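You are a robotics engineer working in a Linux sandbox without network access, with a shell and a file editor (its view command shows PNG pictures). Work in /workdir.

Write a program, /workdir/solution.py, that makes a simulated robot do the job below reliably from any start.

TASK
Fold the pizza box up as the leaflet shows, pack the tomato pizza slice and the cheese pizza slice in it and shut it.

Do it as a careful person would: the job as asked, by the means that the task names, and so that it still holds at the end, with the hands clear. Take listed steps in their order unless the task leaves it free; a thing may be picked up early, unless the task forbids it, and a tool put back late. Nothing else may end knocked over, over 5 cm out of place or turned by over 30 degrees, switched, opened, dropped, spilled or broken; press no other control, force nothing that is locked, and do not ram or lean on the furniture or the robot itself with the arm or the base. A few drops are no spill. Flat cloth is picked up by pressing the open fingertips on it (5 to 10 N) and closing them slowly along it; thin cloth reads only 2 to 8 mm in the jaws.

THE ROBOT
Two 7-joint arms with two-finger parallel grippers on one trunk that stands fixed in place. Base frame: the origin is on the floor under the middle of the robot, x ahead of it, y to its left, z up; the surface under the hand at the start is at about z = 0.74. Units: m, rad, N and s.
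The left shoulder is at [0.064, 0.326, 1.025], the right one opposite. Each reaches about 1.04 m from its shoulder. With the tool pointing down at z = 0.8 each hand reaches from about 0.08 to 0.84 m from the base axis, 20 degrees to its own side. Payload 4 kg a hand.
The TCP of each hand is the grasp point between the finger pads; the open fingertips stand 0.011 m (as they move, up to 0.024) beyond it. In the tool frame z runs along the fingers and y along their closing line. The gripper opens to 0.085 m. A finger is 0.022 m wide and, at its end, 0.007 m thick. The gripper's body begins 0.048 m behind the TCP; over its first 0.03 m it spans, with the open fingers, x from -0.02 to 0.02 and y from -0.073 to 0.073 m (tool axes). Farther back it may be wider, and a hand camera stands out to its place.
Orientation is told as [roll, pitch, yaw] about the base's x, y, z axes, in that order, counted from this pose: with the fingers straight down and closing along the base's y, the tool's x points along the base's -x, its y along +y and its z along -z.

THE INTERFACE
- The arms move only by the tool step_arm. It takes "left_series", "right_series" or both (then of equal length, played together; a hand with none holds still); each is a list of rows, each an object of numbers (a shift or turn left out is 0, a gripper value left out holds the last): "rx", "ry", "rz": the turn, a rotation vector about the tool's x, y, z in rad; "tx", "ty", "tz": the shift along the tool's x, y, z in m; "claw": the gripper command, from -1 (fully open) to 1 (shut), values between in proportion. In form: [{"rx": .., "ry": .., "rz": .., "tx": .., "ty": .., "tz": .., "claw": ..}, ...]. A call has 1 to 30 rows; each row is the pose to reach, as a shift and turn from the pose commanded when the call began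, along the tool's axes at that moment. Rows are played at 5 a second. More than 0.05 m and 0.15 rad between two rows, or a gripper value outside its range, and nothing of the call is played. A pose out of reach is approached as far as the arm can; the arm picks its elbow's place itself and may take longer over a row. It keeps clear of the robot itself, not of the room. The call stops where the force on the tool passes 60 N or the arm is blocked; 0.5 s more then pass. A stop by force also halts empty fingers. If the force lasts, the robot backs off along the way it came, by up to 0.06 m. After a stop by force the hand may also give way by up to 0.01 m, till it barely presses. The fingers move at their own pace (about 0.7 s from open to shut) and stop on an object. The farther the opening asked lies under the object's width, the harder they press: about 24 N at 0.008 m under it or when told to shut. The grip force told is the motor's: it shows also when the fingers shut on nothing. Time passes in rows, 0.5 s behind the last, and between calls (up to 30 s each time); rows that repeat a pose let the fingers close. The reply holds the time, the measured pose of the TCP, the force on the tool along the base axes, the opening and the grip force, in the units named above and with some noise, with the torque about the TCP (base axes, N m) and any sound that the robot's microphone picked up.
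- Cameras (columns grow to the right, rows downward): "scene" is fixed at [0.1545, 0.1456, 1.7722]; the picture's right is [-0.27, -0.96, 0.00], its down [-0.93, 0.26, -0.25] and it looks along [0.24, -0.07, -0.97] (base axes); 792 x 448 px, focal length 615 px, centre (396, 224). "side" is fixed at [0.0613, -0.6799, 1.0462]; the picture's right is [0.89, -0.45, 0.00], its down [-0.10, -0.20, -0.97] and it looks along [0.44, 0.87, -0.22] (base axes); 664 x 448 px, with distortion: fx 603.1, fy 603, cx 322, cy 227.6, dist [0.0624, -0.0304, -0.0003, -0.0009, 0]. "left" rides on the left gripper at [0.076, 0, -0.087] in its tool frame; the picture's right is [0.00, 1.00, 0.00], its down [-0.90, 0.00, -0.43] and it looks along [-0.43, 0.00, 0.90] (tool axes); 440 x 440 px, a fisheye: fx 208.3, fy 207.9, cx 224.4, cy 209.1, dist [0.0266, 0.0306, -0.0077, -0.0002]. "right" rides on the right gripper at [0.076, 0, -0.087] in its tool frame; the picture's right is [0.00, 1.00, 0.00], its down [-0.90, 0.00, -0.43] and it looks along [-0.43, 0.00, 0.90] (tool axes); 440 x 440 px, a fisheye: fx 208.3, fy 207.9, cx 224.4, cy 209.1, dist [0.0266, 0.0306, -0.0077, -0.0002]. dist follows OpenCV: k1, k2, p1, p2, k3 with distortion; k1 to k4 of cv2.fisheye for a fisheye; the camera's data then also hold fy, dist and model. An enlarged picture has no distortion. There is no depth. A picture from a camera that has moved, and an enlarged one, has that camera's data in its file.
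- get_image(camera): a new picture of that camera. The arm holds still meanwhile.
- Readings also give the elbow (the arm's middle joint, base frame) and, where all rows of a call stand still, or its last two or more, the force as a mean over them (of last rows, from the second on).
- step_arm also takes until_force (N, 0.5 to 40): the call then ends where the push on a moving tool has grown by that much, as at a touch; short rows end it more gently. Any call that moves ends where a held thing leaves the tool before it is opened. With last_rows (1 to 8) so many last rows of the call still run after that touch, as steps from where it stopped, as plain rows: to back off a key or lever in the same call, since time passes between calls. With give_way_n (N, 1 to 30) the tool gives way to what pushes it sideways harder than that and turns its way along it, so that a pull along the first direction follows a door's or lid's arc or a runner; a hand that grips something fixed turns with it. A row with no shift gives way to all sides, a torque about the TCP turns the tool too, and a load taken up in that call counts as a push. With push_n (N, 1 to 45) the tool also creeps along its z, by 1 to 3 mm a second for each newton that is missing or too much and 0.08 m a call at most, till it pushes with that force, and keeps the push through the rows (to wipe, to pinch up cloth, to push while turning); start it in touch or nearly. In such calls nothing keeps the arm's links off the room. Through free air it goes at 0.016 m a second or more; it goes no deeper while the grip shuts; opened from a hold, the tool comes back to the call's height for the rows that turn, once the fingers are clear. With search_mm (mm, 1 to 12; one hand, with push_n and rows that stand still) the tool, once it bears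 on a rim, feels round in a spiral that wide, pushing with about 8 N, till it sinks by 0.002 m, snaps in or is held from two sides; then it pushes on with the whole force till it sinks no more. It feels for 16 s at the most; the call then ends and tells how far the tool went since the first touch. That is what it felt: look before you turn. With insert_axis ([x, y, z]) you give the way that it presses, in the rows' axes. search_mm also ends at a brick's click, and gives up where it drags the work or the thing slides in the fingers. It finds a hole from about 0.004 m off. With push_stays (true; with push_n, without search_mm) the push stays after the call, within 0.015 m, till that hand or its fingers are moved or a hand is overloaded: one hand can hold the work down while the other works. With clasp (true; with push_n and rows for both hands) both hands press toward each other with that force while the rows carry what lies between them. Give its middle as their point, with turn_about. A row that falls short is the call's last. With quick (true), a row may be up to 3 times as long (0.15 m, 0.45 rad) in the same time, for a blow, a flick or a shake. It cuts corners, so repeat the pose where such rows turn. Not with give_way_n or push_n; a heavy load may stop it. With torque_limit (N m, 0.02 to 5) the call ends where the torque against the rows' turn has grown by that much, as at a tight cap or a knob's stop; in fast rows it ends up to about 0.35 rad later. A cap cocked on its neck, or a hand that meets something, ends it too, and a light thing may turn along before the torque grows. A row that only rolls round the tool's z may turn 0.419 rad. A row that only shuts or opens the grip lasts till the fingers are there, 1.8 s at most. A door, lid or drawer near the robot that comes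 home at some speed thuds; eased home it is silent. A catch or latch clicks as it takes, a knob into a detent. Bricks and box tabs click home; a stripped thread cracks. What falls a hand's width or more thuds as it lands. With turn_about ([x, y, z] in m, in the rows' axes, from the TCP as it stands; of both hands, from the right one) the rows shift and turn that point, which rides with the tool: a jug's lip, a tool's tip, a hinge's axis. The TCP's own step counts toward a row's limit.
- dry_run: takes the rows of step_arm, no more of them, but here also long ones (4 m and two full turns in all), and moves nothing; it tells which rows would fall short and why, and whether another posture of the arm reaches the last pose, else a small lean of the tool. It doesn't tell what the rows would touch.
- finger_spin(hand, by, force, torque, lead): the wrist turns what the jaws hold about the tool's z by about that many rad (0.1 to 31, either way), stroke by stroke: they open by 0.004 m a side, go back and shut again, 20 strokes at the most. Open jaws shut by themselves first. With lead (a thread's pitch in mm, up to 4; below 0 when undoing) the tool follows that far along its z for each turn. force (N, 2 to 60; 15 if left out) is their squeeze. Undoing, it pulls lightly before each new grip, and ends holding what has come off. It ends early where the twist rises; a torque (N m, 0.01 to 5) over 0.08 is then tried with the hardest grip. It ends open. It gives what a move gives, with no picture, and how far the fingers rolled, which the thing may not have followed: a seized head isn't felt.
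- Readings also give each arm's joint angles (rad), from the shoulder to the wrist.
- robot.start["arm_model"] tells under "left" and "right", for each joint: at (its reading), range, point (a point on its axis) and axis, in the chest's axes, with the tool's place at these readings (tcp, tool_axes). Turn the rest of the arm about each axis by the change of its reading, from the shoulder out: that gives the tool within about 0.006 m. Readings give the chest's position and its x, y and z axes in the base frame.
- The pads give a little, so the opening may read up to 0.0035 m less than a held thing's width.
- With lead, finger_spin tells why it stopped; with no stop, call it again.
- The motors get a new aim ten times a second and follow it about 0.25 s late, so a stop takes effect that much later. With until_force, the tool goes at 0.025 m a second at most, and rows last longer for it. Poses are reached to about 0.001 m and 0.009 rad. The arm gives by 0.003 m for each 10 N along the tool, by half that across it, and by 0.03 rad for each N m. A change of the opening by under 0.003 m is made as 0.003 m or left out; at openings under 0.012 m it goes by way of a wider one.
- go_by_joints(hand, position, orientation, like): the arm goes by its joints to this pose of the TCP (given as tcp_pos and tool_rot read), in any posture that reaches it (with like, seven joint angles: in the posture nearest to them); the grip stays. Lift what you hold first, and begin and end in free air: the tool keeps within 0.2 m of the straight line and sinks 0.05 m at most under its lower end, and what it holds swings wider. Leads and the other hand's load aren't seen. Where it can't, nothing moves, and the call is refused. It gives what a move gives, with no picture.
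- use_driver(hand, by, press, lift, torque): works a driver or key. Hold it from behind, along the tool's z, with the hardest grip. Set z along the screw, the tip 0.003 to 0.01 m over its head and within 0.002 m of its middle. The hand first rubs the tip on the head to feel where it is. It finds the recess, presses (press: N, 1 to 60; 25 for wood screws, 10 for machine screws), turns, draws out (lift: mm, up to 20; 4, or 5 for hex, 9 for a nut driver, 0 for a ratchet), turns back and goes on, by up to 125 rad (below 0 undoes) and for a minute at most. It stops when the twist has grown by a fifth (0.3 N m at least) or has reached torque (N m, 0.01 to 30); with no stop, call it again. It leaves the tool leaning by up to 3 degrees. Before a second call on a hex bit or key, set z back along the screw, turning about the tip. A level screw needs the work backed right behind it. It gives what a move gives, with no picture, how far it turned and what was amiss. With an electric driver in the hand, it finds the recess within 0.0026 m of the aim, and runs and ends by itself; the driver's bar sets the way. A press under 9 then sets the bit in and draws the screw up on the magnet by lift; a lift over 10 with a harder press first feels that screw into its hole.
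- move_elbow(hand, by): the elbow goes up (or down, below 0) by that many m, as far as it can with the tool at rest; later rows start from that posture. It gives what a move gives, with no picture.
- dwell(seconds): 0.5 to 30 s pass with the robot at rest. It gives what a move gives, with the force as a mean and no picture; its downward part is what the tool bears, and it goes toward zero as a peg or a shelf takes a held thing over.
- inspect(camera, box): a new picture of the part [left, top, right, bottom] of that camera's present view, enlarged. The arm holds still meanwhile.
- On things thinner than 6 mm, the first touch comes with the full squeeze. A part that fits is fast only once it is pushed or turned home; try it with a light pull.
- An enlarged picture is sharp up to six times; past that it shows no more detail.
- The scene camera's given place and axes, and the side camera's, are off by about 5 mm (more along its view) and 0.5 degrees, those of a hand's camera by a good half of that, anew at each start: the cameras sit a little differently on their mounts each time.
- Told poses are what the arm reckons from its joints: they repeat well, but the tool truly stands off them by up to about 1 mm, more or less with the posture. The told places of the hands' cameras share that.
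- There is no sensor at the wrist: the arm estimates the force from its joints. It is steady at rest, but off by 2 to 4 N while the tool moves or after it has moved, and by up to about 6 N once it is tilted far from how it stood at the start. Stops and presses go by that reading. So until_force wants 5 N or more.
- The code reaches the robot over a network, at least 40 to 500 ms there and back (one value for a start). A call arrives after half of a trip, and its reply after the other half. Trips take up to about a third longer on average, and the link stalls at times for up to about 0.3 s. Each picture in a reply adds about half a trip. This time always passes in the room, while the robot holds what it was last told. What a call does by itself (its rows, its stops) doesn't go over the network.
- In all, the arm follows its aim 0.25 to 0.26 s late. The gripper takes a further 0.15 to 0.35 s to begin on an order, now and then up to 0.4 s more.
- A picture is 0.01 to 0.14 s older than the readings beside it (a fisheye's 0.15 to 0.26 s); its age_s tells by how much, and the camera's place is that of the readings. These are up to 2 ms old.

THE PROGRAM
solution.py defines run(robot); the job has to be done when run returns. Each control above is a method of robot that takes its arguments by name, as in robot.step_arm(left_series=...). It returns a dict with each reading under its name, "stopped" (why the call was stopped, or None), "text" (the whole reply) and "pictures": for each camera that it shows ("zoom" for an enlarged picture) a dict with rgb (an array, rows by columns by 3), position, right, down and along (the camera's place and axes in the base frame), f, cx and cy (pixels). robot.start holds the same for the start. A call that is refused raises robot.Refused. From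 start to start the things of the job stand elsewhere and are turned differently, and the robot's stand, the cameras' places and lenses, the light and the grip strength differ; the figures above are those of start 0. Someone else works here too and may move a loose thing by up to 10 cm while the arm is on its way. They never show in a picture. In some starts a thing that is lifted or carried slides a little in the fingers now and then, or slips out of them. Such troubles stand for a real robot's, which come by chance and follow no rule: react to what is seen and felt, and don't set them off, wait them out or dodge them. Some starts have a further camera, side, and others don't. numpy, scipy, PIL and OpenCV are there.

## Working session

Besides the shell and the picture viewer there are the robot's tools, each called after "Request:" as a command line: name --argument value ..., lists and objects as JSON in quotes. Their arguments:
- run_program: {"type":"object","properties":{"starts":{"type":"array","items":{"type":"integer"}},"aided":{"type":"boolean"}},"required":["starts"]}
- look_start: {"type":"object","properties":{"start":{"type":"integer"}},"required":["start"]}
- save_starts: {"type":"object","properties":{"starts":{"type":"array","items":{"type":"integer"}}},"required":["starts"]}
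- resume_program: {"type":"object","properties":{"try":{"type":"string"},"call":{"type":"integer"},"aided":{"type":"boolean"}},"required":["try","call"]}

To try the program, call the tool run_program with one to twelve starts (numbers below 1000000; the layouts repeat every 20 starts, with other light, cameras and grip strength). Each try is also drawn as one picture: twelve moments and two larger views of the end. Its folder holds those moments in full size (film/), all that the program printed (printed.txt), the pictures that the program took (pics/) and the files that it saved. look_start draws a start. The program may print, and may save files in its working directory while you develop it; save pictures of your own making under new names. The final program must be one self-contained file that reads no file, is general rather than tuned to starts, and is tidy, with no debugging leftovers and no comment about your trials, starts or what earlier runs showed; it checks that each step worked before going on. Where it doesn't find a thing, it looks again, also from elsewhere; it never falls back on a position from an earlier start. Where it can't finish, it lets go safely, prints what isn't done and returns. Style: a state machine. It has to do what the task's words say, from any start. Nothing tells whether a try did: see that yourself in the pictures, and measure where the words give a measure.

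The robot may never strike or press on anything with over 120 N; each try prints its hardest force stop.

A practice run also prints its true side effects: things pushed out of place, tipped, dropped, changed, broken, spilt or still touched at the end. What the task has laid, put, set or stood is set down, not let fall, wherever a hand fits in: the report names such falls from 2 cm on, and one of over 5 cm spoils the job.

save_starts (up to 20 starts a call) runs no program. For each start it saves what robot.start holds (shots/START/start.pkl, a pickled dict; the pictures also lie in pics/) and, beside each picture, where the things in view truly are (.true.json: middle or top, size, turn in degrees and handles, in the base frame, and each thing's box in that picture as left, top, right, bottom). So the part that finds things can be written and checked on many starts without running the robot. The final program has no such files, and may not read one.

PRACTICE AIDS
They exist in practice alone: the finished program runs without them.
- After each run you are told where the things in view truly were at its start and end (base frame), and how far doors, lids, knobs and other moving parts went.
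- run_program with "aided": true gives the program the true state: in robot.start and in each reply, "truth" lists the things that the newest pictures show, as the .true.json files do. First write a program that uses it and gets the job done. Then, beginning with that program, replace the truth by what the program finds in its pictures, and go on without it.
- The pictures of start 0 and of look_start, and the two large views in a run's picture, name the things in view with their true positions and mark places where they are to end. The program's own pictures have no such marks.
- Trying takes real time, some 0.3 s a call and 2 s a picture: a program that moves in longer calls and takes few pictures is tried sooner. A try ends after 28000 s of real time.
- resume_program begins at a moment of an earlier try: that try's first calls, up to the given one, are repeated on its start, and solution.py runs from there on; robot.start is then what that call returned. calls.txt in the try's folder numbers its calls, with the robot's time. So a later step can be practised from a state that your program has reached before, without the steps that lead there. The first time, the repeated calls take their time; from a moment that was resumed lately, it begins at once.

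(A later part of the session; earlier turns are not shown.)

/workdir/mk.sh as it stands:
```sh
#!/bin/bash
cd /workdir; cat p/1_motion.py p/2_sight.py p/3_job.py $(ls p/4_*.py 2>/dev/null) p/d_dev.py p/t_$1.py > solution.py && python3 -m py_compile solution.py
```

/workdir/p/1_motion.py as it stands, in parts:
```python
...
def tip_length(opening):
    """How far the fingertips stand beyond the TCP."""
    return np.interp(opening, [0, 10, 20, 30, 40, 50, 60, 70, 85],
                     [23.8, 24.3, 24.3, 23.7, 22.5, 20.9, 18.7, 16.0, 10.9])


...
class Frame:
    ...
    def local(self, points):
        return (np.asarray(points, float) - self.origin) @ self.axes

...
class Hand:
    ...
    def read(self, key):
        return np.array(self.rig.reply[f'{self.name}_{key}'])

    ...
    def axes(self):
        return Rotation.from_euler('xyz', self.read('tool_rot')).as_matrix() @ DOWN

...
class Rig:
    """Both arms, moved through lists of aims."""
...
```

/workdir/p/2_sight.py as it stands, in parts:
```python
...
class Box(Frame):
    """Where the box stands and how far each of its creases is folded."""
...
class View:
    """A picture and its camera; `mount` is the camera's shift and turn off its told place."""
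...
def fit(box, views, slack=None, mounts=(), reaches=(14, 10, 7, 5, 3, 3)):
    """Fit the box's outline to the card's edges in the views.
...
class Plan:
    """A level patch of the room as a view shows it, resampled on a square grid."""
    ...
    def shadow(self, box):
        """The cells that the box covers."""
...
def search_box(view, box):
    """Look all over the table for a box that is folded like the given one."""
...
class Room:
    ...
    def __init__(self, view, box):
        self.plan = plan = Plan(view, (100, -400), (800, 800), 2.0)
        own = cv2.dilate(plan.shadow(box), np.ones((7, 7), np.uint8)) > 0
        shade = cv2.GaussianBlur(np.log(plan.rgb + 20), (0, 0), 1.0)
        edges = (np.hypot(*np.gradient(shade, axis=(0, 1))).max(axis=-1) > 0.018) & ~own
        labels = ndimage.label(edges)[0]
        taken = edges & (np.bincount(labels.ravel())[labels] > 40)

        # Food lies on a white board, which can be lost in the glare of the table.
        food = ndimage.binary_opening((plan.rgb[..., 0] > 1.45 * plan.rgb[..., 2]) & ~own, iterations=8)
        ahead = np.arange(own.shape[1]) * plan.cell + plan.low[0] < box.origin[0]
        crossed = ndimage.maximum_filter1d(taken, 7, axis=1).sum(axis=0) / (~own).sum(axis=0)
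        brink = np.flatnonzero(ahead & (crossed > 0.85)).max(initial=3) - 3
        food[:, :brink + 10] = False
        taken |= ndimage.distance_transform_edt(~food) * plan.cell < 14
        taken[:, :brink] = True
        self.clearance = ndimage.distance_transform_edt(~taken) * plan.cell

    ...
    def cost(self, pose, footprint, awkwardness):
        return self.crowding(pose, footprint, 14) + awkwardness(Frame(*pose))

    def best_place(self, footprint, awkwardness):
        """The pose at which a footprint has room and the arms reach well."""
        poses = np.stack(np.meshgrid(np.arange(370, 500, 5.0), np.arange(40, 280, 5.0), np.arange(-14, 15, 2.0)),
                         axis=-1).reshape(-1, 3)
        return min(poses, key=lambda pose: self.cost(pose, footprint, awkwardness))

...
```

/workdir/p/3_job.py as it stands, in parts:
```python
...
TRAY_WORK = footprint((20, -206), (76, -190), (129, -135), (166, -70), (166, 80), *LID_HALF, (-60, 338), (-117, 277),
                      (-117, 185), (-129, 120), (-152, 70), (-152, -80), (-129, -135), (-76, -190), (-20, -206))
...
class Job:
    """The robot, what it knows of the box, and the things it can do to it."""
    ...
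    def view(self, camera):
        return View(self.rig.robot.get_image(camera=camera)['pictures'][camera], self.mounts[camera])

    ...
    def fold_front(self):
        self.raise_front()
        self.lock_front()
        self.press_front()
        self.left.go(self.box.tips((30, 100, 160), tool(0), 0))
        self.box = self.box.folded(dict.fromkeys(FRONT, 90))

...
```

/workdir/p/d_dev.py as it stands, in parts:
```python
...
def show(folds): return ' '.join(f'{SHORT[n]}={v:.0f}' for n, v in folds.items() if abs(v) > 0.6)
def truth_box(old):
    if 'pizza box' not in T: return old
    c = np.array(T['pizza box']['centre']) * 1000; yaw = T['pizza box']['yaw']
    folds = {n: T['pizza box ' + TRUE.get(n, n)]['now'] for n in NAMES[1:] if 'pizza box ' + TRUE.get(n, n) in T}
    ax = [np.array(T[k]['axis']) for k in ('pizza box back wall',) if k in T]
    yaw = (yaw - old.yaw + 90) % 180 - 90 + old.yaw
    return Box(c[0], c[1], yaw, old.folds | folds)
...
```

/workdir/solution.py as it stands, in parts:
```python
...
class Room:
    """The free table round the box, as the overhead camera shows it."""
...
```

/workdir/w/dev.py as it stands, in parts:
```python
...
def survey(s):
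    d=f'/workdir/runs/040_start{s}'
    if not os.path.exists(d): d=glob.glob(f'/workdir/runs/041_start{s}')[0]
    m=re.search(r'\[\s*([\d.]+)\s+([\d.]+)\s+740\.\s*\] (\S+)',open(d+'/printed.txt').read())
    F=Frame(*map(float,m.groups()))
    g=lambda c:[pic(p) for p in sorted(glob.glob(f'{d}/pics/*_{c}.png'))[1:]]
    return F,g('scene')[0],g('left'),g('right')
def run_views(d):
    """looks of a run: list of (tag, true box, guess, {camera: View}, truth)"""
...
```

View /workdir/runs/042_start2/film.png

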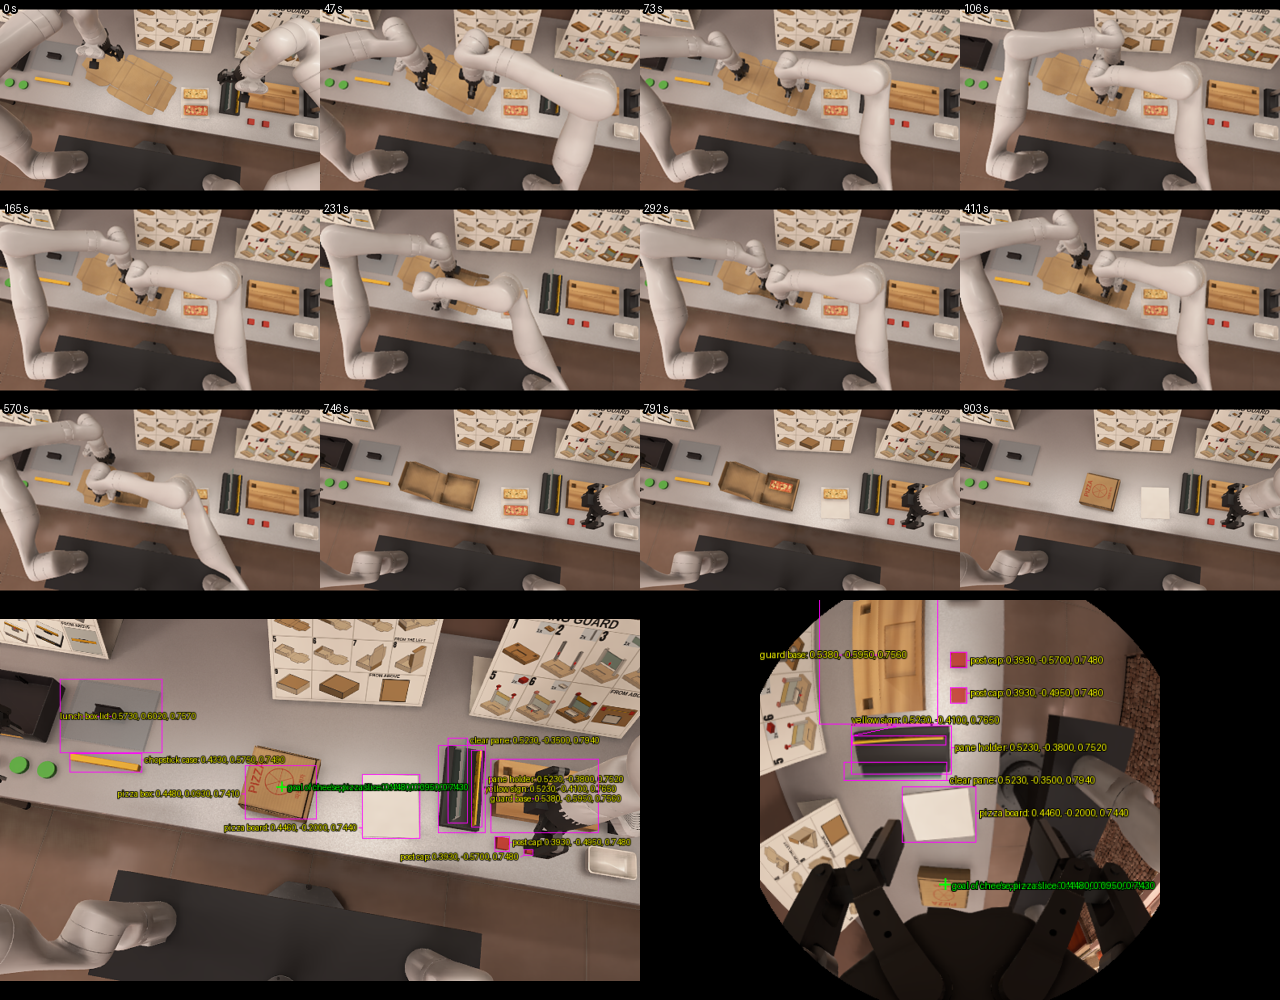

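```bash
cd /workdir; grep -n "def fold_side" -A9 runs/041_start4/solution.py; grep -n "def arc" -A5 runs/041_start4/solution.py; sed -n '150,215p' runs/042_start5/calls.txt | tr '\n' ';'; ls runs/042_start5/film runs/042_start8/pics; cat > w/v11.py <<'E'
from dev import *
d=sys.argv[1]; Ls=run_views(d); ims=[]
for i,L in enumerate(Ls):
    if 'scene' in L['views']:
        v=L['views']['scene']; v.mount=np.array(Ls[-1]['views'].get('scene',v).mount)
        r=Room(v,L['true']); im=r.plan.rgb.astype(np.uint8).copy(); im[r.clearance==0]=im[r.clearance==0]//2+np.uint8([127,0,0])
        ims.append(im[:,:,::-1])
cv2.imwrite('a.png',np.hstack(ims[:4]))
E
cd w; python3 v11.py /workdir/runs/042_start8
```

```text
670:    def fold_side(self, side, angle=165):
671-        sign = 1 if side == 'far' else -1
672-        hand, holder = self.rig.hands[::sign]
673-        self.rig.move({hand: [self.box.tips((sign * 110, sign * 100, 130), tool(sign * 90), 50)],
674-                       holder: [self.box.tips((sign * -40, sign * -50, 130), tool(sign * -90), 0)]})
675-        self.hold(holder, sign * -40, sign * -50, tool(sign * -90))
676-        self.fold_up(hand, sign * 90, f'{side} side', sign * -50, sign * 60, angle)
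677-        self.rise(130)
678-        self.box = self.box.folded({f'{side} side': 90})
679-
643:        def arc(turn):
644-            radius = width - 8 - min(turn, 90) / 30
645-            return finger(push_at, radius * cos(turn) + 1.5 * sin(turn),
646-                          radius * sin(turn) + (3 if turn > 120 else 1.5), lean_y)
647-
648-        hand.go(finger(lift_at, width + 6, 75))
150 357.4 s step_arm;151 361.1 s step_arm;152 364.1 s step_arm;153 367.2 s step_arm;154 369.5 s step_arm;155 378.2 s dwell;156 379.6 s step_arm;157 382.4 s step_arm;158 383.7 s step_arm;159 385.2 s step_arm;160 387.0 s step_arm;161 387.2 s get_image;162 387.5 s get_image;163 392.8 s step_arm;164 394.1 s step_arm;165 394.3 s get_image;166 397.8 s step_arm;167 399.7 s step_arm;168 400.6 s step_arm;169 401.7 s step_arm;170 402.8 s step_arm;171 405.8 s step_arm;172 409.1 s step_arm;173 410.1 s step_arm;174 412.8 s step_arm;175 419.5 s step_arm;176 420.6 s step_arm;177 424.1 s step_arm;178 430.8 s step_arm;179 431.9 s step_arm;180 433.4 s step_arm;181 434.9 s step_arm;182 436.5 s step_arm;183 437.8 s step_arm;184 438.7 s step_arm;185 440.4 s step_arm;186 442.1 s step_arm;187 444.9 s step_arm;188 446.2 s step_arm;189 448.9 s step_arm;190 450.6 s step_arm;191 452.0 s step_arm;192 454.4 s step_arm;193 456.9 s step_arm;194 459.4 s step_arm;195 460.7 s step_arm;196 462.2 s step_arm;197 463.5 s step_arm;198 467.2 s step_arm;199 469.3 s step_arm;200 471.1 s step_arm;201 472.2 s step_arm;202 475.7 s step_arm;203 475.9 s get_image;204 476.2 s get_image;205 480.1 s step_arm;206 481.4 s step_arm;207 481.6 s get_image;208 485.1 s step_arm;209 487.0 s step_arm;210 487.9 s step_arm;211 490.2 s step_arm;212 496.9 s step_arm;213 498.5 s step_arm;214 500.6 s step_arm;215 502.1 s step_arm;runs/042_start5/film:
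00_0s.png
01_41s.png
02_68s.png
03_90s.png
04_115s.png
05_141s.png
06_182s.png
07_233s.png
08_296s.png
09_378s.png
10_476s.png
11_563s.png

runs/042_start8/pics:
000_left.json
000_left.png
000_right.json
000_right.png
000_scene.json
000_scene.png
000_side.json
000_side.png
007_scene.json
007_scene.png
009_left.json
009_left.png
010_right.json
010_right.png
013_left.json
013_left.png
014_right.json
014_right.png
016_left.json
016_left.png
017_right.json
017_right.png
020_left.json
020_left.png
021_right.json
021_right.png
023_left.json
023_left.png
024_right.json
024_right.png
028_left.json
028_left.png
029_right.json
029_right.png
033_left.json
033_left.png
039_right.json
039_right.png
050_scene.json
050_scene.png
054_left.json
054_left.png
055_right.json
055_right.png
059_left.json
059_left.png
065_right.json
065_right.png
076_scene.json
076_scene.png
079_left.json
079_left.png
080_right.json
080_right.png
084_left.json
084_left.png
090_right.json
090_right.png
099_scene.json
099_scene.png
102_left.json
102_left.png
103_right.json
103_right.png
```

View /workdir/w/a.png

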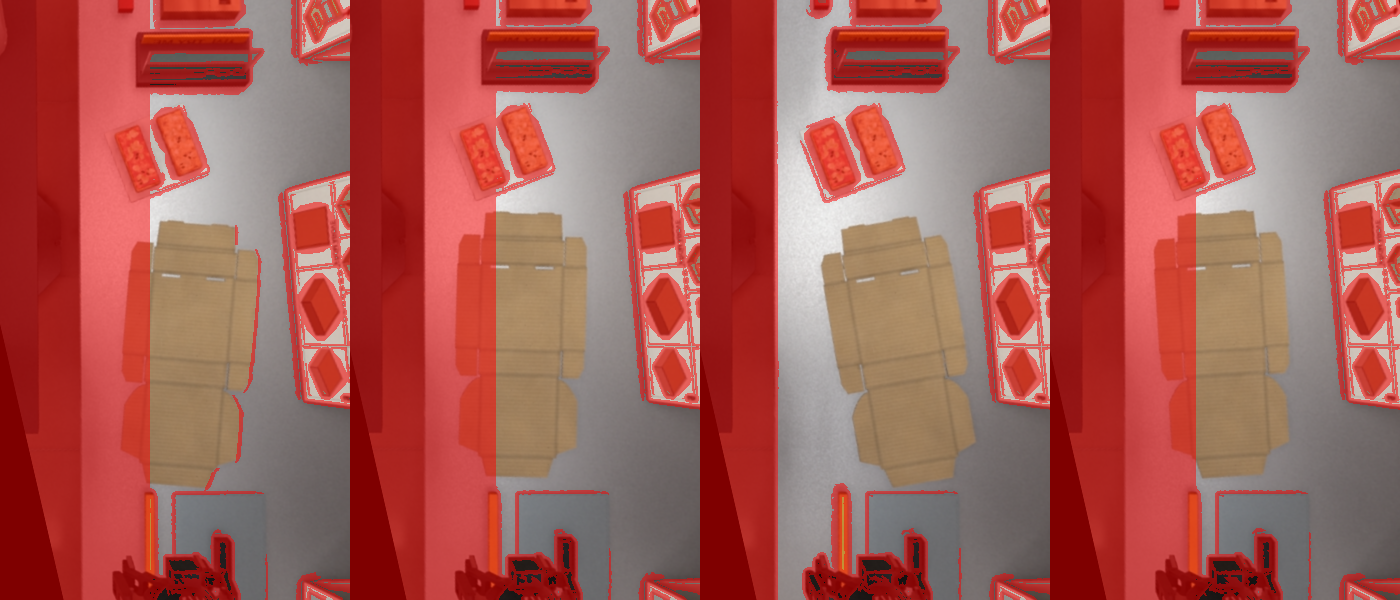

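```bash
cd /workdir/w; cat > v12.py <<'E'
from dev import *
for s in range(12):
    F,sc,Ls,Rs=survey(s); b=Box(*F.origin[:2],F.yaw); v=View(sc,np.zeros(9))
    plan = Plan(v, (100, -400), (800, 800), 2.0)
    own = cv2.dilate(plan.shadow(b), np.ones((7, 7), np.uint8)) > 0
    shade = cv2.GaussianBlur(np.log(plan.rgb + 20), (0, 0), 1.0)
    rise=np.roll(shade[...,2],-3,1)-np.roll(shade[...,2],3,1)
    m=np.percentile(rise,35,axis=0)[3:-3]; x=np.arange(len(m))*2+106
    pk=[(int(x[i]),round(float(m[i]),2)) for i in range(1,len(m)-1) if m[i]>=m[max(i-5,0):i+6].max() and m[i]>.02]
    print(s,F.origin[0],pk)
E
python3 v12.py
```

```text
0 419.0 [(198, 0.53)]
1 409.0 [(112, 0.93), (252, 0.63)]
2 502.0 [(164, 0.09), (296, 0.76)]
3 425.0 [(242, 0.81)]
4 462.0 [(168, 0.02), (242, 0.59)]
5 351.0 [(178, 0.02), (242, 0.03)]
6 330.0 [(174, 0.08), (198, 0.56)]
7 386.0 [(172, 0.5), (200, 0.64)]
8 469.0 [(260, 0.69)]
9 411.0 [(190, 0.07), (214, 0.82)]
10 438.0 [(236, 0.62)]
11 353.0 [(196, 0.73)]
```

View /workdir/runs/042_start5/film/10_476s.png

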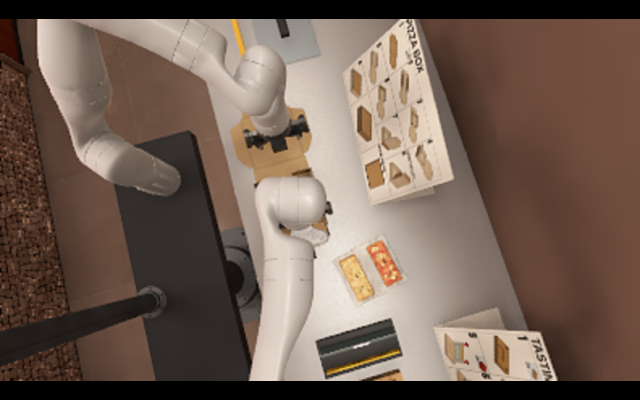

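```bash
cd /workdir; python3 - <<'E'
s=open('p/2_sight.py').read()
i=s.index("        ahead = np.arange(own.shape[1])"); j=s.index("        food[:, :brink + 10]")
s=s[:i]+'''        rise = np.ma.masked_array(np.roll(shade, -3, 1) - np.roll(shade, 3, 1), np.dstack([own] * 3) | (plan.rgb == 0))
        brinks = np.ma.median(rise[:, :110, 2], axis=0).filled(0) > 0.25
        brink = max(np.flatnonzero(brinks).max(initial=0) - 3, 0)
'''+s[j:]
s=s.replace("        # Food lies on a white board","        # The table's near edge is the last place where it gets brighter all along its length.\n        # Food lies on a white board")
open('p/2_sight.py','w').write(s)
E
sed -n '/^class Room/,/def crowding/p' p/2_sight.py; cd w; cat > v12.py <<'E'
from dev import *
for s in range(12):
    F,sc,Ls,Rs=survey(s); b=Box(*F.origin[:2],F.yaw); v=View(sc,np.zeros(9))
    b,_=fit(search_box(v,b),[v],reaches=(8,5,3,3)); r=Room(v,b); best=r.best_place(TRAY_WORK,tray_awkwardness)
    print(s,b.pose,'brink',100+2*np.flatnonzero((r.clearance>0).any(0))[0],best,round(r.cost(best,TRAY_WORK,tray_awkwardness),1),round(r.cost(b.pose,TRAY_WORK,tray_awkwardness),1))
E
python3 v12.py
```

```text
class Room:
    """The free table round the box, as the overhead camera shows it."""

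    def __init__(self, view, box):
        self.plan = plan = Plan(view, (100, -400), (800, 800), 2.0)
        own = cv2.dilate(plan.shadow(box), np.ones((7, 7), np.uint8)) > 0
        shade = cv2.GaussianBlur(np.log(plan.rgb + 20), (0, 0), 1.0)
        edges = (np.hypot(*np.gradient(shade, axis=(0, 1))).max(axis=-1) > 0.018) & ~own
        labels = ndimage.label(edges)[0]
        taken = edges & (np.bincount(labels.ravel())[labels] > 40)

        # The table's near edge is the last place where it gets brighter all along its length.
        # Food lies on a white board, which can be lost in the glare of the table.
        food = ndimage.binary_opening((plan.rgb[..., 0] > 1.45 * plan.rgb[..., 2]) & ~own, iterations=8)
        rise = np.ma.masked_array(np.roll(shade, -3, 1) - np.roll(shade, 3, 1), np.dstack([own] * 3) | (plan.rgb == 0))
        brinks = np.ma.median(rise[:, :110, 2], axis=0).filled(0) > 0.25
        brink = max(np.flatnonzero(brinks).max(initial=0) - 3, 0)
        food[:, :brink + 10] = False
        taken |= ndimage.distance_transform_edt(~food) * plan.cell < 14
        taken[:, :brink] = True
        self.clearance = ndimage.distance_transform_edt(~taken) * plan.cell

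    def crowding(self, poses, footprint, margin):
0 [415.75 179.25 -12.96] brink 198 [385. 175. -14.] 3.5 25.7
1 [414.82 177.93  -0.16] brink 256 [430. 190.   0.] 0.1 19.1
2 [502.33 112.8  -18.65] brink 302 [475. 115.   0.] 0.8 6.0
3 [419.5  207.97  28.4 ] brink 242 [425. 210.   0.] 0.3 129.4
4 [456.84 131.85  27.1 ] brink 242 [440. 160.  -2.] 0.1 23.9
5 [348.81 189.66   0.66] brink 250 [425. 190.   0.] 0.1 407.2
6 [329.22 154.01  -0.85] brink 198 [425. 170.   0.] 0.0 469.6
7 [384.96 117.1   18.87] brink 198 [425. 135.  -2.] 0.1 65.4
8 [479.52 233.29   4.69] brink 264 [435. 215.   0.] 0.4 2.5
9 [426.76 181.55  -1.51] brink 222 [425. 160.   0.] 0.0 0.8
10 [425.69 158.48  -3.66] brink 240 [420. 155.   2.] 0.0 3.2
11 [351.97 125.55  11.56] brink 198 [420. 160.   2.] 0.1 274.0
```

```bash
cd /workdir; diff <(sed -n '/def fold_up/,/def fold_ears/p' runs/041_start4/solution.py) <(sed -n '/def fold_up/,/def fold_ears/p' runs/042_start3/solution.py); sed -n '28,52p' runs/041_start4/calls.txt | tr '\n' ';'; echo;  sed -n '68,110p' runs/042_start3/calls.txt | tr '\n' ';'; for r in runs/03[0-7]*; do echo $r $(grep -o "rs=[0-9]*\|rfe=[-0-9]*" $r/printed.txt | head -8 | tr '\n' ' '); done; grep -n "def fold_side" -A22 w/st.py
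```

```text
14,15c14,15
<         def arc(turn):
<             radius = width - 8 - min(turn, 90) / 30
---
>         def arc(turn, radius=None):
>             radius = radius or width - 8 - min(turn, 90) / 30
17c17
<                           radius * sin(turn) + (3 if turn > 120 else 1.5), lean_y)
---
>                           radius * sin(turn) + (3 if turn > 120 else 1.8), lean_y)
19,24c19,27
<         hand.go(finger(lift_at, width + 6, 75))
<         if self.box.folds[name] < 10:
<             self.lift_edge(hand, lambda reach, z: finger(lift_at, reach, z), width, out)
<         hand.go(finger(lift_at, width + 6, 26), finger(push_at, width + 6, 13, lean_y))
<         hand.go(finger(push_at, width + 5, 2, lean_y), finger(push_at, width - 8, 2, lean_y), step=5)
<         hand.go(*map(arc, np.linspace(7, angle, 28)), rest=2)
---
>         begin = max(self.box.folds[name] - 35, 0)
>         if self.box.folds[name] < 25:
>             hand.go(finger(lift_at, width + 6, 75))
>             self.lift_edge(hand, lambda reach, z: finger(lift_at, reach, z), width, out, 48)
>         else:
>             hand.go(shifted(arc(begin, width + 6), Z * 70))
>         hand.go(shifted(arc(begin, width + 6), Z * 11))
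>         hand.go(arc(begin, width + 5), arc(begin), step=5)
>         hand.go(*map(arc, np.linspace(begin + 7, angle, 28)), rest=2)
28c31
<     def lift_edge(self, hand, finger, width, out, *onward):
---
>     def lift_edge(self, hand, finger, width, out, angle, *onward):
33c36
<             hand.go(*[finger((width - 13.5) * cos(turn), (width - 3) * sin(turn) - 2) for turn in range(4, 39, 4)],
---
>             hand.go(*[finger((width - 13.5) * cos(turn), (width - 3) * sin(turn) - 2) for turn in range(4, angle + 1, 4)],
36c39
<             hand.go(finger(width + 6, 31))
---
>             hand.go(finger(width + 6, width * sin(angle) + 2))
41c44
<     def fold_side(self, side, angle=165):
---
>     def fold_side(self, side):
47,49c50,51
<         self.fold_up(hand, sign * 90, f'{side} side', sign * -50, sign * 60, angle)
<         self.rise(130)
<         self.box = self.box.folded({f'{side} side': 90})
---
>         self.fold_up(hand, sign * 90, f'{side} side', sign * -50, sign * 60, 165)
>         self.box = self.box.folded({f'{side} side': 90, f'{side} front ear': -30, f'{side} back ear': -30})
51c53,58
<     def fold_ears(self, end, sides=('near', 'far')):
---
>     def open_ears(self, end):
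>         """The sides whose ear at this end is not folded in."""
>         ears = {side: f'{side} {end} ear' for side in ('near', 'far')}
>         return [side for side, ear in ears.items() if min(self.box.folds[ear], ear_angle(self.views, self.box, ear)) < 70]
> 
>     def fold_ears(self, end):
28 60.8 s step_arm;29 62.5 s step_arm;30 62.6 s get_image;31 62.7 s get_image;32 64.5 s step_arm;33 65.4 s step_arm;34 68.6 s step_arm;35 70.3 s step_arm;36 71.3 s step_arm;37 73.4 s step_arm;38 74.4 s step_arm;39 76.5 s step_arm;40 79.3 s step_arm;41 80.0 s step_arm;42 82.2 s step_arm;43 83.9 s step_arm;44 90.7 s step_arm;45 103.2 s dwell;46 105.9 s step_arm;47 107.3 s step_arm;48 109.4 s step_arm;49 109.5 s get_image;50 109.5 s get_image;51 111.3 s step_arm;52 112.3 s step_arm;
68 157.0 s step_arm;69 159.1 s step_arm;70 160.3 s step_arm;71 161.9 s step_arm;72 163.9 s step_arm;73 166.4 s step_arm;74 170.0 s step_arm;75 171.1 s step_arm;76 172.5 s step_arm;77 174.6 s step_arm;78 181.4 s step_arm;79 194.2 s dwell;80 197.0 s step_arm;81 199.1 s step_arm;82 201.5 s step_arm;83 201.8 s get_image;84 202.3 s get_image;85 205.1 s step_arm;86 206.6 s step_arm;87 206.9 s get_image;88 210.6 s step_arm;89 212.6 s step_arm;90 213.7 s step_arm;91 215.4 s step_arm;92 216.8 s step_arm;93 219.2 s step_arm;94 222.8 s step_arm;95 224.0 s step_arm;96 226.2 s step_arm;97 228.3 s step_arm;98 235.2 s step_arm;99 248.0 s dwell;100 250.8 s step_arm;101 252.9 s step_arm;102 255.3 s step_arm;103 255.6 s get_image;104 256.1 s get_image;105 259.4 s step_arm;106 260.8 s step_arm;107 261.2 s get_image;108 264.9 s step_arm;109 267.2 s step_arm;110 268.8 s step_arm;runs/030_start1 rfe=87 rs=89 rfe=87 rs=89 rfe=87 rs=89 rfe=87 rs=89
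runs/031_start1 rfe=87 rs=89 rfe=89 rs=89 rfe=90 rs=89 rfe=90 rs=89
runs/032_start1 rfe=90 rs=89 rfe=90 rs=89 rfe=90 rs=89 rfe=90 rs=89
runs/033_start1 rfe=90 rs=90 rfe=90 rs=90 rfe=90 rs=90 rfe=90 rs=90
runs/034_start1 rs=90 rs=90 rs=90 rs=90 rs=90 rs=90 rfe=90 rs=90
runs/035_start1 rs=90 rs=90 rs=90 rs=90 rs=90 rs=90 rs=90 rs=90
runs/036_start1 rs=90 rs=90 rfe=90 rs=90 rfe=90 rs=90
runs/037_start1 rs=90 rs=90 rs=90 rs=90 rs=90 rs=90 rs=90 rs=90
9:def fold_side(b, h, cam, sg, y1, y2, top, dwell=0):
10-    F = b.F; u = X * sg; R = ori(cam, 6 * sg); w = 50
11-    P = lambda d, z, y: edge_pose(F, [sg * (81.5 + d), y, z], R, w, u)
12-    b.go(h, P(54, 70, y1))
13-    for k in range(3):
14-        b.go(h, P(54, 8, y1)); b.go(h, P(53, -1.8, y1), P(33, -1.8, y1), v=.004)
15-        b.go(h, *[P(34 * cs(t), 45 * sn(t) - 2, y1) for t in range(4, 37, 4)])
16-        e = (h.pos - h.p) @ F.R @ u * 1000
17-        b.log('arc', h)
18-        b.go(h, P(54, 26, y1))
19-        if e > 3: break
20-    b.go(h, P(54, 12, y2)); b.go(h, P(53, 1.5, y2), P(40, 1.5, y2), v=.005)
21-    arc = lambda t: P((40 - min(t, 90) / 30) * cs(t) + 1.5 * sn(t), 1.5 + (40 - min(t, 90) / 30) * sn(t) + 1.5 * (t > 120), y2)
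22-    b.go(h, *[arc(t) for t in np.linspace(6, top, 28)], hold=2); b.log('pressed', h)
23-    if dwell: b.take(b.robot.dwell(seconds=dwell))
24-    b.truth(('side',))
25-    b.go(h, *[arc(t) for t in np.linspace(top, 85, 6)[1:]], P(8, 70, y2)); b.truth(('side',))
26-
27-def fold_ear(b, h, cam, sx, sy, shut=28, dwell=8, z=8):
28-    F = b.F; w = 45; u = X * sx
29-    R0, R1 = ori(cam), ori(cam, 4 * sx)
30-    O = lambda a, c, zz=z, w=w: edge_pose(F, [sx * (81.5 - a), sy * (83.2 + c + 11), zz], R1, w, u)
31-    P = lambda a, c, w, zz=15: edge_pose(F, [sx * (81.5 - a), sy * (83.2 + c + 11), zz], R0, w, u)
```

```bash
cd /workdir; ls runs/042_start5/pics | head -8; cat >> p/d_dev.py <<'E'

def resumed(robot, pose, folds, mounts=None, clicks=0):
    job = Job(robot); JOB[0] = job; job.box = Box(*pose, folds); job.calibrated = True; job.rig.clicks = clicks
    for m, v in zip(job.mounts.values(), mounts or ()): m[:] = v
    return job
def trace(job, cams=('scene',), zoom=None):
    """log every move"""
    _move = Rig.move
    def move(self, ways, **k):
        r = _move(self, ways, **k); b = job.box
        for c in cams: job.view(c)
        t = truth_box(b); s = f'{self.reply["time"]:.0f}s'
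        for h in self.hands:
            tip = b.local(h.point + h.axes[:, 2] * tip_length(h.opening))
            s += f' {h.name[0].upper() if h in ways else h.name[0]} {tip} w{h.opening:.0f} g{h.give @ b.axes} F{(h.read("wrist_force") @ b.axes).round()}'
        print(s, '|', b.local(t.origin)[:2], show({n: v for n, v in t.folds.items() if abs(v - b.folds[n]) > 2.5}))
        return r
    Rig.move = move
TRAYF = {'far side': 88, 'near side': 88, 'far front ear': 87, 'near front ear': 87, 'far back ear': 87, 'near back ear': 87}
E
cat > p/t_b.py <<'E'
def run(robot):
    job = resumed(robot, (421.7, 188.9, -0.5), TRAYF)
    trace(job, ('left', 'right'))
    try: job.fold_front()
    except Trouble as e: print('TROUBLE', e)
E
./mk.sh b
```

```text
000_left.json
000_left.png
000_right.json
000_right.png
000_scene.json
000_scene.png
000_side.json
000_side.png
```

Request:
resume_program --try "042_start5" --call 160 --aided true

```text
start 5: the program ran to its end; ended at 486 s after 102 calls; force stops 0; side effects: none; picture: runs/043_start5/film.png
truly, at the start (base frame, m): pizza box middle [0.351, 0.188, 0.741], turned 0.0 degrees; tomato pizza slice middle [0.609, -0.078, 0.757], turned -169.0 degrees; pizza box inside top [0.351, 0.19, 0.743], turned 0.0 degrees; cheese pizza slice middle [0.523, -0.095, 0.757], turned -169.0 degrees; pizza board middle [0.566, -0.087, 0.744], turned 101.0 degrees; clear pane middle [0.473, -0.25, 0.794], turned 0.0 degrees; pizza box right back ear middle [0.455, 0.299, 0.741], turned to 0.0 degrees (shut 90.0, open 0.0); pizza box right lid wing middle [0.445, 0.408, 0.741], turned to 0.0 degrees (shut 90.0, open 0.0); pane holder middle [0.473, -0.28, 0.752], turned 0.0 degrees; pizza box right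 front ear middle [0.457, 0.076, 0.741], turned to -0.0 degrees (shut 90.0, open 0.0); yellow sign middle [0.473, -0.31, 0.765], turned 0.0 degrees; leaflet middle [0.738, 0.29, 0.873], turned -95.0 degrees; pizza box inner wall middle [0.351, 0.023, 0.741], turned to 0.0 degrees (shut 90.0, open 0.0); pizza box lid middle [0.349, 0.404, 0.741], turned to -0.0 degrees (shut 90.0, open 0.0); pizza box back wall middle [0.35, 0.299, 0.741], turned to -0.0 degrees (shut 90.0, open 0.0); pizza box wall top middle [0.351, 0.05, 0.741], turned to 0.0 degrees (shut 90.0, open 0.0)
truly, at the end (base frame, m): pizza box middle [0.392, 0.163, 0.741], turned 0.0 degrees; tomato pizza slice middle [0.609, -0.078, 0.757], turned -169.0 degrees; pizza box inside top [0.392, 0.164, 0.743], turned 0.0 degrees; cheese pizza slice middle [0.523, -0.095, 0.757], turned -169.0 degrees; pizza box inner wall middle [0.391, 0.068, 0.797], turned to 43.3 degrees (shut 90.0, open 0.0); pizza box wall top middle [0.391, 0.047, 0.782], turned to 55.0 degrees (shut 90.0, open 0.0); pizza box left front ear middle [0.338, 0.078, 0.766], turned to 87.7 degrees (shut 90.0, open 0.0); pizza box front wall middle [0.391, 0.061, 0.76], turned to 50.9 degrees (shut 90.0, open 0.0); pizza box right back ear middle [0.448, 0.246, 0.767], turned to 88.0 degrees (shut 90.0, open 0.0); pizza box left side middle [0.309, 0.163, 0.766], turned to 88.2 degrees (shut 90.0, open 0.0); pizza box right front ear middle [0.445, 0.078, 0.767], turned to 87.5 degrees (shut 90.0, open 0.0); pizza box back wall middle [0.392, 0.273, 0.741], turned to 0.0 degrees (shut 90.0, open 0.0); pizza box left back ear middle [0.337, 0.248, 0.766], turned to 86.3 degrees (shut 90.0, open 0.0); pizza box right side middle [0.475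, 0.162, 0.766], turned to 86.6 degrees (shut 90.0, open 0.0); pizza box right lid wing middle [0.488, 0.382, 0.742], turned to 0.3 degrees (shut 90.0, open 0.0); pizza box lid middle [0.392, 0.379, 0.741], turned to -0.0 degrees (shut 90.0, open 0.0)
truly, parts that move: pizza box right back ear turns from 90 (shut) to 0 (open) degrees: 0 at the start, -28.1 to 148.8 on the way, 88 at the end; pizza box right lid wing turns from 90 (shut) to 0 (open) degrees: 0 at the start, 0 to 0.4 on the way, 0.3 at the end; pizza box right front ear turns from 90 (shut) to 0 (open) degrees: -0 at the start, -28.2 to 147.3 on the way, 87.5 at the end; pizza box inner wall turns from 90 (shut) to 0 (open) degrees: 0 at the start, 0 to 74.5 on the way, 43.3 at the end; pizza box lid turns from 90 (shut) to 0 (open) degrees: -0 at the start, -0.5 to 1.7 on the way, -0 at the end; pizza box back wall turns from 90 (shut) to 0 (open) degrees: -0 at the start, -0.1 to 1.6 on the way, 0 at the end; pizza box wall top turns from 90 (shut) to 0 (open) degrees: 0 at the start, 0 to 97.6 on the way, 55 at the end; pizza box right side turns from 90 (shut) to 0 (open) degrees: 0 at the start, 0 to 146.8 on the way, 86.6 at the end
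5] F[-1.  1.  7.] | [0.3 1.1] fw=89 top=97 in=62
446s l [ 1.5 66.7  2.2] w0 g[ 1.4 -1.2 13. ] F[-2.  3. 32.] R [-29.8 -76.9  16.7] w21 g[0.1 5.9 4.1] F[-1.  4.  6.] | [0.3 1.1] fw=89 top=92 in=69
448s l [ 1.5 66.6  2.1] w0 g[ 1.4 -1.3 12.9] F[-2.  3. 32.] R [-29.8 -77.1  16.7] w20 g[0.2 4.2 3.6] F[-1.  2.  6.] | [0.3 1.1] fw=89 top=91 in=70
452s L [ 55.  -81.7  79.8] w0 g[-0.  -0.7 -0.2] F[-0. -1. -1.] r [-30.1 -78.   16.9] w20 g[-0.1  3.3  3.8] F[-2.  1.  7.] | [0.3 1.1] fw=89 top=90 in=72
454s L [ 54.3 -82.1  56.6] w0 g[-0.6 -1.1  0.6] F[ 1. -1. -0.] r [-30.1 -78.1  16.8] w20 g[-0.1  3.2  3.8] F[-2.  1.  7.] | [0.3 1.1] fw=89 top=90 in=72
457s L [ 55.5 -80.8  52.5] w0 g[ 0.3 -4.6 16.5] F[-6. -2. 30.] r [-30.  -78.3  16.8] w20 g[-0.   3.   3.8] F[-1.  1.  7.] | [0.3 1.1] fw=89 top=89 in=73
459s l [ 55.6 -80.8  52.5] w0 g[ 0.4 -4.6 16.5] F[-5. -2. 30.] R [-29.9 -78.5  16.8] w20 g[-0.   4.3  4.3] F[-0.  2.  6.] | [0.3 1.1] fw=89 top=89 in=73
461s L [ 55.7 -80.8  52.3] w0 g[ 0.5 -4.6 22.3] F[-8.  1. 41.] r [-29.6 -78.7  16.9] w20 g[0.3 4.1 4.3] F[0. 2. 6.] | [0.3 0.1] fw=89 top=89 in=73
464s L [ 55.4 -80.6 100.6] w0 g[ 0.4 -0.6  0.6] F[-1. -2. -2.] r [-29.5 -79.   16.8] w20 g[0.4 3.8 4.3] F[-1.  1.  7.] | [0.3 0.1] fw=89 top=88 in=74
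467s l [ 55.4 -80.5 100.2] w0 g[ 0.4 -0.5  0.2] F[-1. -2. -2.] R [-29.7 -82.9  13.6] w30 g[0.2 0.3 0.5] F[-1.  1.  2.] | [-0.6 -6.9] fw=88 top=85 in=67
470s l [ 55.5 -80.5 100.3] w0 g[ 0.5 -0.5  0.3] F[-1. -2. -2.] R [-29.7 -82.9  90.5] w31 g[0.2 0.3 0.3] F[ 0. -1. -2.] | [ -4.6 -12.9] fw=87 top=82 in=64
472s l [ 54.7 -80.9 100. ] w0 g[-0.3 -0.9  0. ] F[-0. -2. -0.] R [-100.4 -149.3  130.3] w30 g[-0.6  0.6  0.3] F[0. 2. 1.] | [-29.5 -26.2] fw=51 top=55 in=43
474s L [  0.  -83.   80.2] w0 g[ 0.  -1.   0.2] F[ 1. -0. -1.] r [-100.2 -149.   129.9] w30 g[-0.3  1.  -0.1] F[0. 1. 1.] | [-29.5 -26.2] fw=51 top=55 in=43
476s L [ -0.5 -83.1  56.1] w0 g[-0.5 -1.1  0.1] F[ 0. -0. -0.] r [-100.  -149.1  130. ] w30 g[-0.1  0.9  0. ] F[0. 1. 1.] | [-29.5 -26.2] fw=51 top=55 in=43
479s L [  0.1 -80.7  33.5] w0 g[ 0.1 -0.7  0.5] F[ 0. -0.  0.] r [-100.  -149.1  130. ] w30 g[-0.1  0.9  0. ] F[0. 1. 1.] | [-29.5 -26.2] fw=51 top=55 in=43
483s L [ -0.2 -82.9 100.4] w0 g[-0.2 -0.9  0.4] F[-1. -1. -3.] r [-100.  -149.1  130. ] w30 g[-0.1  0.9  0. ] F[0. 1. 1.] | [-29.5 -26.2] fw=51 top=55 in=43
485s L [ 29.4  99.1 160.3] w0 g[-0.6 -0.8  0.3] F[-1. -1.  1.] r [-100.  -149.   130.1] w30 g[-0.1  1.   0.1] F[0. 1. 2.] | [-29.5 -26.2] fw=51 top=55 in=43
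```

```bash
cd /workdir; cat runs/043_start5/printed.txt | cut -c1-200 | sed -n 14,32p; sed -n '/def fold_front/,/^def /p;/def lock/,/^def /p;/def tuck/,/^def /p' w/st.py | head -60; grep -l "click" runs/*/printed.txt
```

```text
425s l [ 1.2 67.2  2.2] w0 g[ 1.1 -0.8 13. ] F[-3.  4. 32.] R [  0.2 -42.3  82.6] w50 g[0.2 0.3 1.7] F[-1. -2.  4.] | [0.3 2.1] fw=84 top=17 in=32
429s l [ 1.3 67.1  2.2] w0 g[ 1.2 -0.9 13. ] F[-3.  4. 33.] R [ -30.9 -204.8   72. ] w50 g[-0.9  0.2  0. ] F[-1. -1.  0.] | [0.3 2.1] fw=41 top=7 in=16
437s l [ 1.4 67.   2.2] w0 g[ 1.3 -1.  13. ] F[-2.  4. 32.] R [-29.8 -71.5  38.4] w42 g[0.2 1.5 2.3] F[-0. -1.  6.] | [0.3 2.1] fw=90 top=75 in=41 fFE=90 nFE=90
439s l [ 1.5 66.8  2.2] w0 g[ 1.4 -1.1 13. ] F[-2.  4. 32.] R [-29.8 -71.3  26.6] w32 g[0.2 1.1 2.7] F[-1. -2.  6.] | [0.3 1.1] fw=89 top=95 in=41
442s l [ 1.5 66.8  2.2] w0 g[ 1.4 -1.1 13. ] F[-2.  3. 32.] R [-29.8 -73.3  18.9] w28 g[0.3 1.7 3.8] F[-1. -1.  8.] | [0.3 1.1] fw=90 top=98 in=51 fFE=90 nFE=90
444s l [ 1.5 66.8  2.2] w0 g[ 1.4 -1.1 13. ] F[-2.  3. 32.] R [-30.  -76.4  16.7] w22 g[-0.1  2.4  3.5] F[-1.  1.  7.] | [0.3 1.1] fw=89 top=97 in=62
446s l [ 1.5 66.7  2.2] w0 g[ 1.4 -1.2 13. ] F[-2.  3. 32.] R [-29.8 -76.9  16.7] w21 g[0.1 5.9 4.1] F[-1.  4.  6.] | [0.3 1.1] fw=89 top=92 in=69
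448s l [ 1.5 66.6  2.1] w0 g[ 1.4 -1.3 12.9] F[-2.  3. 32.] R [-29.8 -77.1  16.7] w20 g[0.2 4.2 3.6] F[-1.  2.  6.] | [0.3 1.1] fw=89 top=91 in=70
452s L [ 55.  -81.7  79.8] w0 g[-0.  -0.7 -0.2] F[-0. -1. -1.] r [-30.1 -78.   16.9] w20 g[-0.1  3.3  3.8] F[-2.  1.  7.] | [0.3 1.1] fw=89 top=90 in=72
454s L [ 54.3 -82.1  56.6] w0 g[-0.6 -1.1  0.6] F[ 1. -1. -0.] r [-30.1 -78.1  16.8] w20 g[-0.1  3.2  3.8] F[-2.  1.  7.] | [0.3 1.1] fw=89 top=90 in=72
457s L [ 55.5 -80.8  52.5] w0 g[ 0.3 -4.6 16.5] F[-6. -2. 30.] r [-30.  -78.3  16.8] w20 g[-0.   3.   3.8] F[-1.  1.  7.] | [0.3 1.1] fw=89 top=89 in=73
459s l [ 55.6 -80.8  52.5] w0 g[ 0.4 -4.6 16.5] F[-5. -2. 30.] R [-29.9 -78.5  16.8] w20 g[-0.   4.3  4.3] F[-0.  2.  6.] | [0.3 1.1] fw=89 top=89 in=73
461s L [ 55.7 -80.8  52.3] w0 g[ 0.5 -4.6 22.3] F[-8.  1. 41.] r [-29.6 -78.7  16.9] w20 g[0.3 4.1 4.3] F[0. 2. 6.] | [0.3 0.1] fw=89 top=89 in=73
464s L [ 55.4 -80.6 100.6] w0 g[ 0.4 -0.6  0.6] F[-1. -2. -2.] r [-29.5 -79.   16.8] w20 g[0.4 3.8 4.3] F[-1.  1.  7.] | [0.3 0.1] fw=89 top=88 in=74
467s l [ 55.4 -80.5 100.2] w0 g[ 0.4 -0.5  0.2] F[-1. -2. -2.] R [-29.7 -82.9  13.6] w30 g[0.2 0.3 0.5] F[-1.  1.  2.] | [-0.6 -6.9] fw=88 top=85 in=67
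470s l [ 55.5 -80.5 100.3] w0 g[ 0.5 -0.5  0.3] F[-1. -2. -2.] R [-29.7 -82.9  90.5] w31 g[0.2 0.3 0.3] F[ 0. -1. -2.] | [ -4.6 -12.9] fw=87 top=82 in=64
472s l [ 54.7 -80.9 100. ] w0 g[-0.3 -0.9  0. ] F[-0. -2. -0.] R [-100.4 -149.3  130.3] w30 g[-0.6  0.6  0.3] F[0. 2. 1.] | [-29.5 -26.2] fw=51 top=55 in=43
474s L [  0.  -83.   80.2] w0 g[ 0.  -1.   0.2] F[ 1. -0. -1.] r [-100.2 -149.   129.9] w30 g[-0.3  1.  -0.1] F[0. 1. 1.] | [-29.5 -26.2] fw=51 top=55 in=43
476s L [ -0.5 -83.1  56.1] w0 g[-0.5 -1.1  0.1] F[ 0. -0. -0.] r [-100.  -149.1  130. ] w30 g[-0.1  0.9  0. ] F[0. 1. 1.] | [-29.5 -26.2] fw=51 top=55 in=43
runs/033_start1/printed.txt
runs/041_start4/printed.txt
runs/042_start2/printed.txt
runs/042_start3/printed.txt
runs/042_start5/printed.txt
runs/042_start8/printed.txt
```

```bash
cd /workdir; cat runs/033_start1/printed.txt | cut -c1-190 | head -70; grep -n "^def " w/st.py; for r in 028 029 030 031 032; do echo $r; grep -c . runs/${r}_start1/printed.txt; grep -i "heard\|EXTRA" runs/${r}_start1/printed.txt | head -3; done
```

```text
   TRUTH ([0.415, 0.179, 0.741], -1.0, 0) fw=90 iw=109 lbe=88 lfe=90 ls=89 rbe=87 rfe=90 rs=90 wt=70
[304s] over 
   l tip [  0.  -81.6  56. ] err [ 0.   0.5 -0. ] 0.004 F [-0.3  0.4  0.7] op 0.0 q [-0.1  1.  -1.2  1.9 -2.1 -1.1  1.6]
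   TRUTH ([0.415, 0.179, 0.741], -1.0, 0) fw=90 iw=109 lbe=88 lfe=90 ls=89 rbe=87 rfe=90 rs=90 wt=70
[306s] press 48 
   l tip [  0.4 -82.2  52.5] err [ 0.3 -1.1  4.5] 0.006 F [-0.5  1.2  9.8] op 0.0 q [-0.1  1.  -1.2  1.9 -2.1 -1.1  1.6]
   TRUTH ([0.415, 0.179, 0.741], -1.0, 0) fw=90 iw=107 lbe=88 lfe=90 ls=89 rbe=87 rfe=90 rs=90 wt=71
[]
   EXTRA {'heard': 'click, click'}
[307s] press 43 
   l tip [  0.4 -82.   51.4] err [ 0.3 -1.8  8.4] 0.008 F [-1.6  3.  19.8] op 0.0 q [-0.1  1.  -1.2  1.9 -2.1 -1.1  1.6]
   TRUTH ([0.415, 0.179, 0.741], -1.0, 0) fw=90 iw=98 lbe=88 lfe=90 ls=89 rbe=87 rfe=90 rs=90 wt=81
['heard: click, click']
[308s] press 38 
   l tip [  0.5 -82.2  50.9] err [ 0.3 -2.  12.9] 0.009 F [-3.4  4.4 27.4] op 0.0 q [-0.1  1.  -1.2  1.9 -2.1 -1.1  1.6]
   TRUTH ([0.415, 0.179, 0.742], -1.0, 0) bw=-1 fw=90 iw=94 lbe=88 lfe=90 ls=89 rbe=87 rfe=90 rs=90 wt=86
[]
[310s] press 33 
   l tip [  0.6 -83.1  50. ] err [ 0.4 -2.9 17. ] 0.011 F [-4.7  4.6 36.4] op 0.0 q [-0.1  1.  -1.2  1.9 -2.1 -1.1  1.6]
   TRUTH ([0.415, 0.179, 0.743], -1.0, 1) bw=-2 fw=90 iw=89 lbe=88 lfe=90 ls=89 l=-1 rbe=87 rfe=90 rs=90 wt=91
[]
[311s] press 28 
   l tip [  0.7 -84.8  49.8] err [ 0.6 -4.5 21.8] 0.014 F [-6.2  3.3 46.4] op 0.0 q [-0.1  1.  -1.2  1.9 -2.1 -1.1  1.6]
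   TRUTH ([0.415, 0.179, 0.746], -1.0, 3) bw=-2 fw=90 iw=87 lbe=88 lfe=90 ls=90 l=-1 rbe=87 rfe=90 rs=90 wt=94
[]
[314s] off 
   r tip [-120.1 -149.7  119.2] err [-0.2  0.3 -0.8] 0.006 F [1.6 1.5 0.3] op 30.0 q [ 0.5  0.6 -0.7  1.8 -2.6 -0.9 -1.5]
   TRUTH ([0.415, 0.179, 0.742], -1.0, 0) fw=89 iw=86 lbe=88 lfe=90 ls=90 rbe=87 rfe=90 rs=90 wt=93
1:def hold(b, h, P, R, depth=16, w=0):
6:def unhold(b, h, z=80):
9:def fold_side(b, h, cam, sg, y1, y2, top, dwell=0):
27:def fold_ear(b, h, cam, sx, sy, shut=28, dwell=8, z=8):
43:def raise_front(b, h, cam, x=0):
65:def roll_front(b, h, cam, x=0):
75:def axes(back, close, cam):
82:def tilt_box(b, h, top=70, dwell=0):
91:def pinch_front(b, h):
95:def lid_axes(e): return np.array([0, cs(e), sn(e)]), np.array([0, -sn(e), cs(e)])
96:def fold_wing(b, h, sx, e0, top=110, psi=12):
131:def lid_angle(b):
134:def twist_wing(b, h, sx, top=125, dwell=8):
146:def pinch_wing(b, h, sx, shut=12, dwell=8):
155:def fold_panel(b, h, cam, u, hinge, dp, v1, v2, top, dwell=10, lean=(0, 0)):
176:def hold_lid(b, h, x, y, R, depth=16):
187:def lid_point(E, s, off):
191:def close_lid(b, e_tuck=21, s_tuck=50):
028
41
029
55
030
66
031
63
032
59
```

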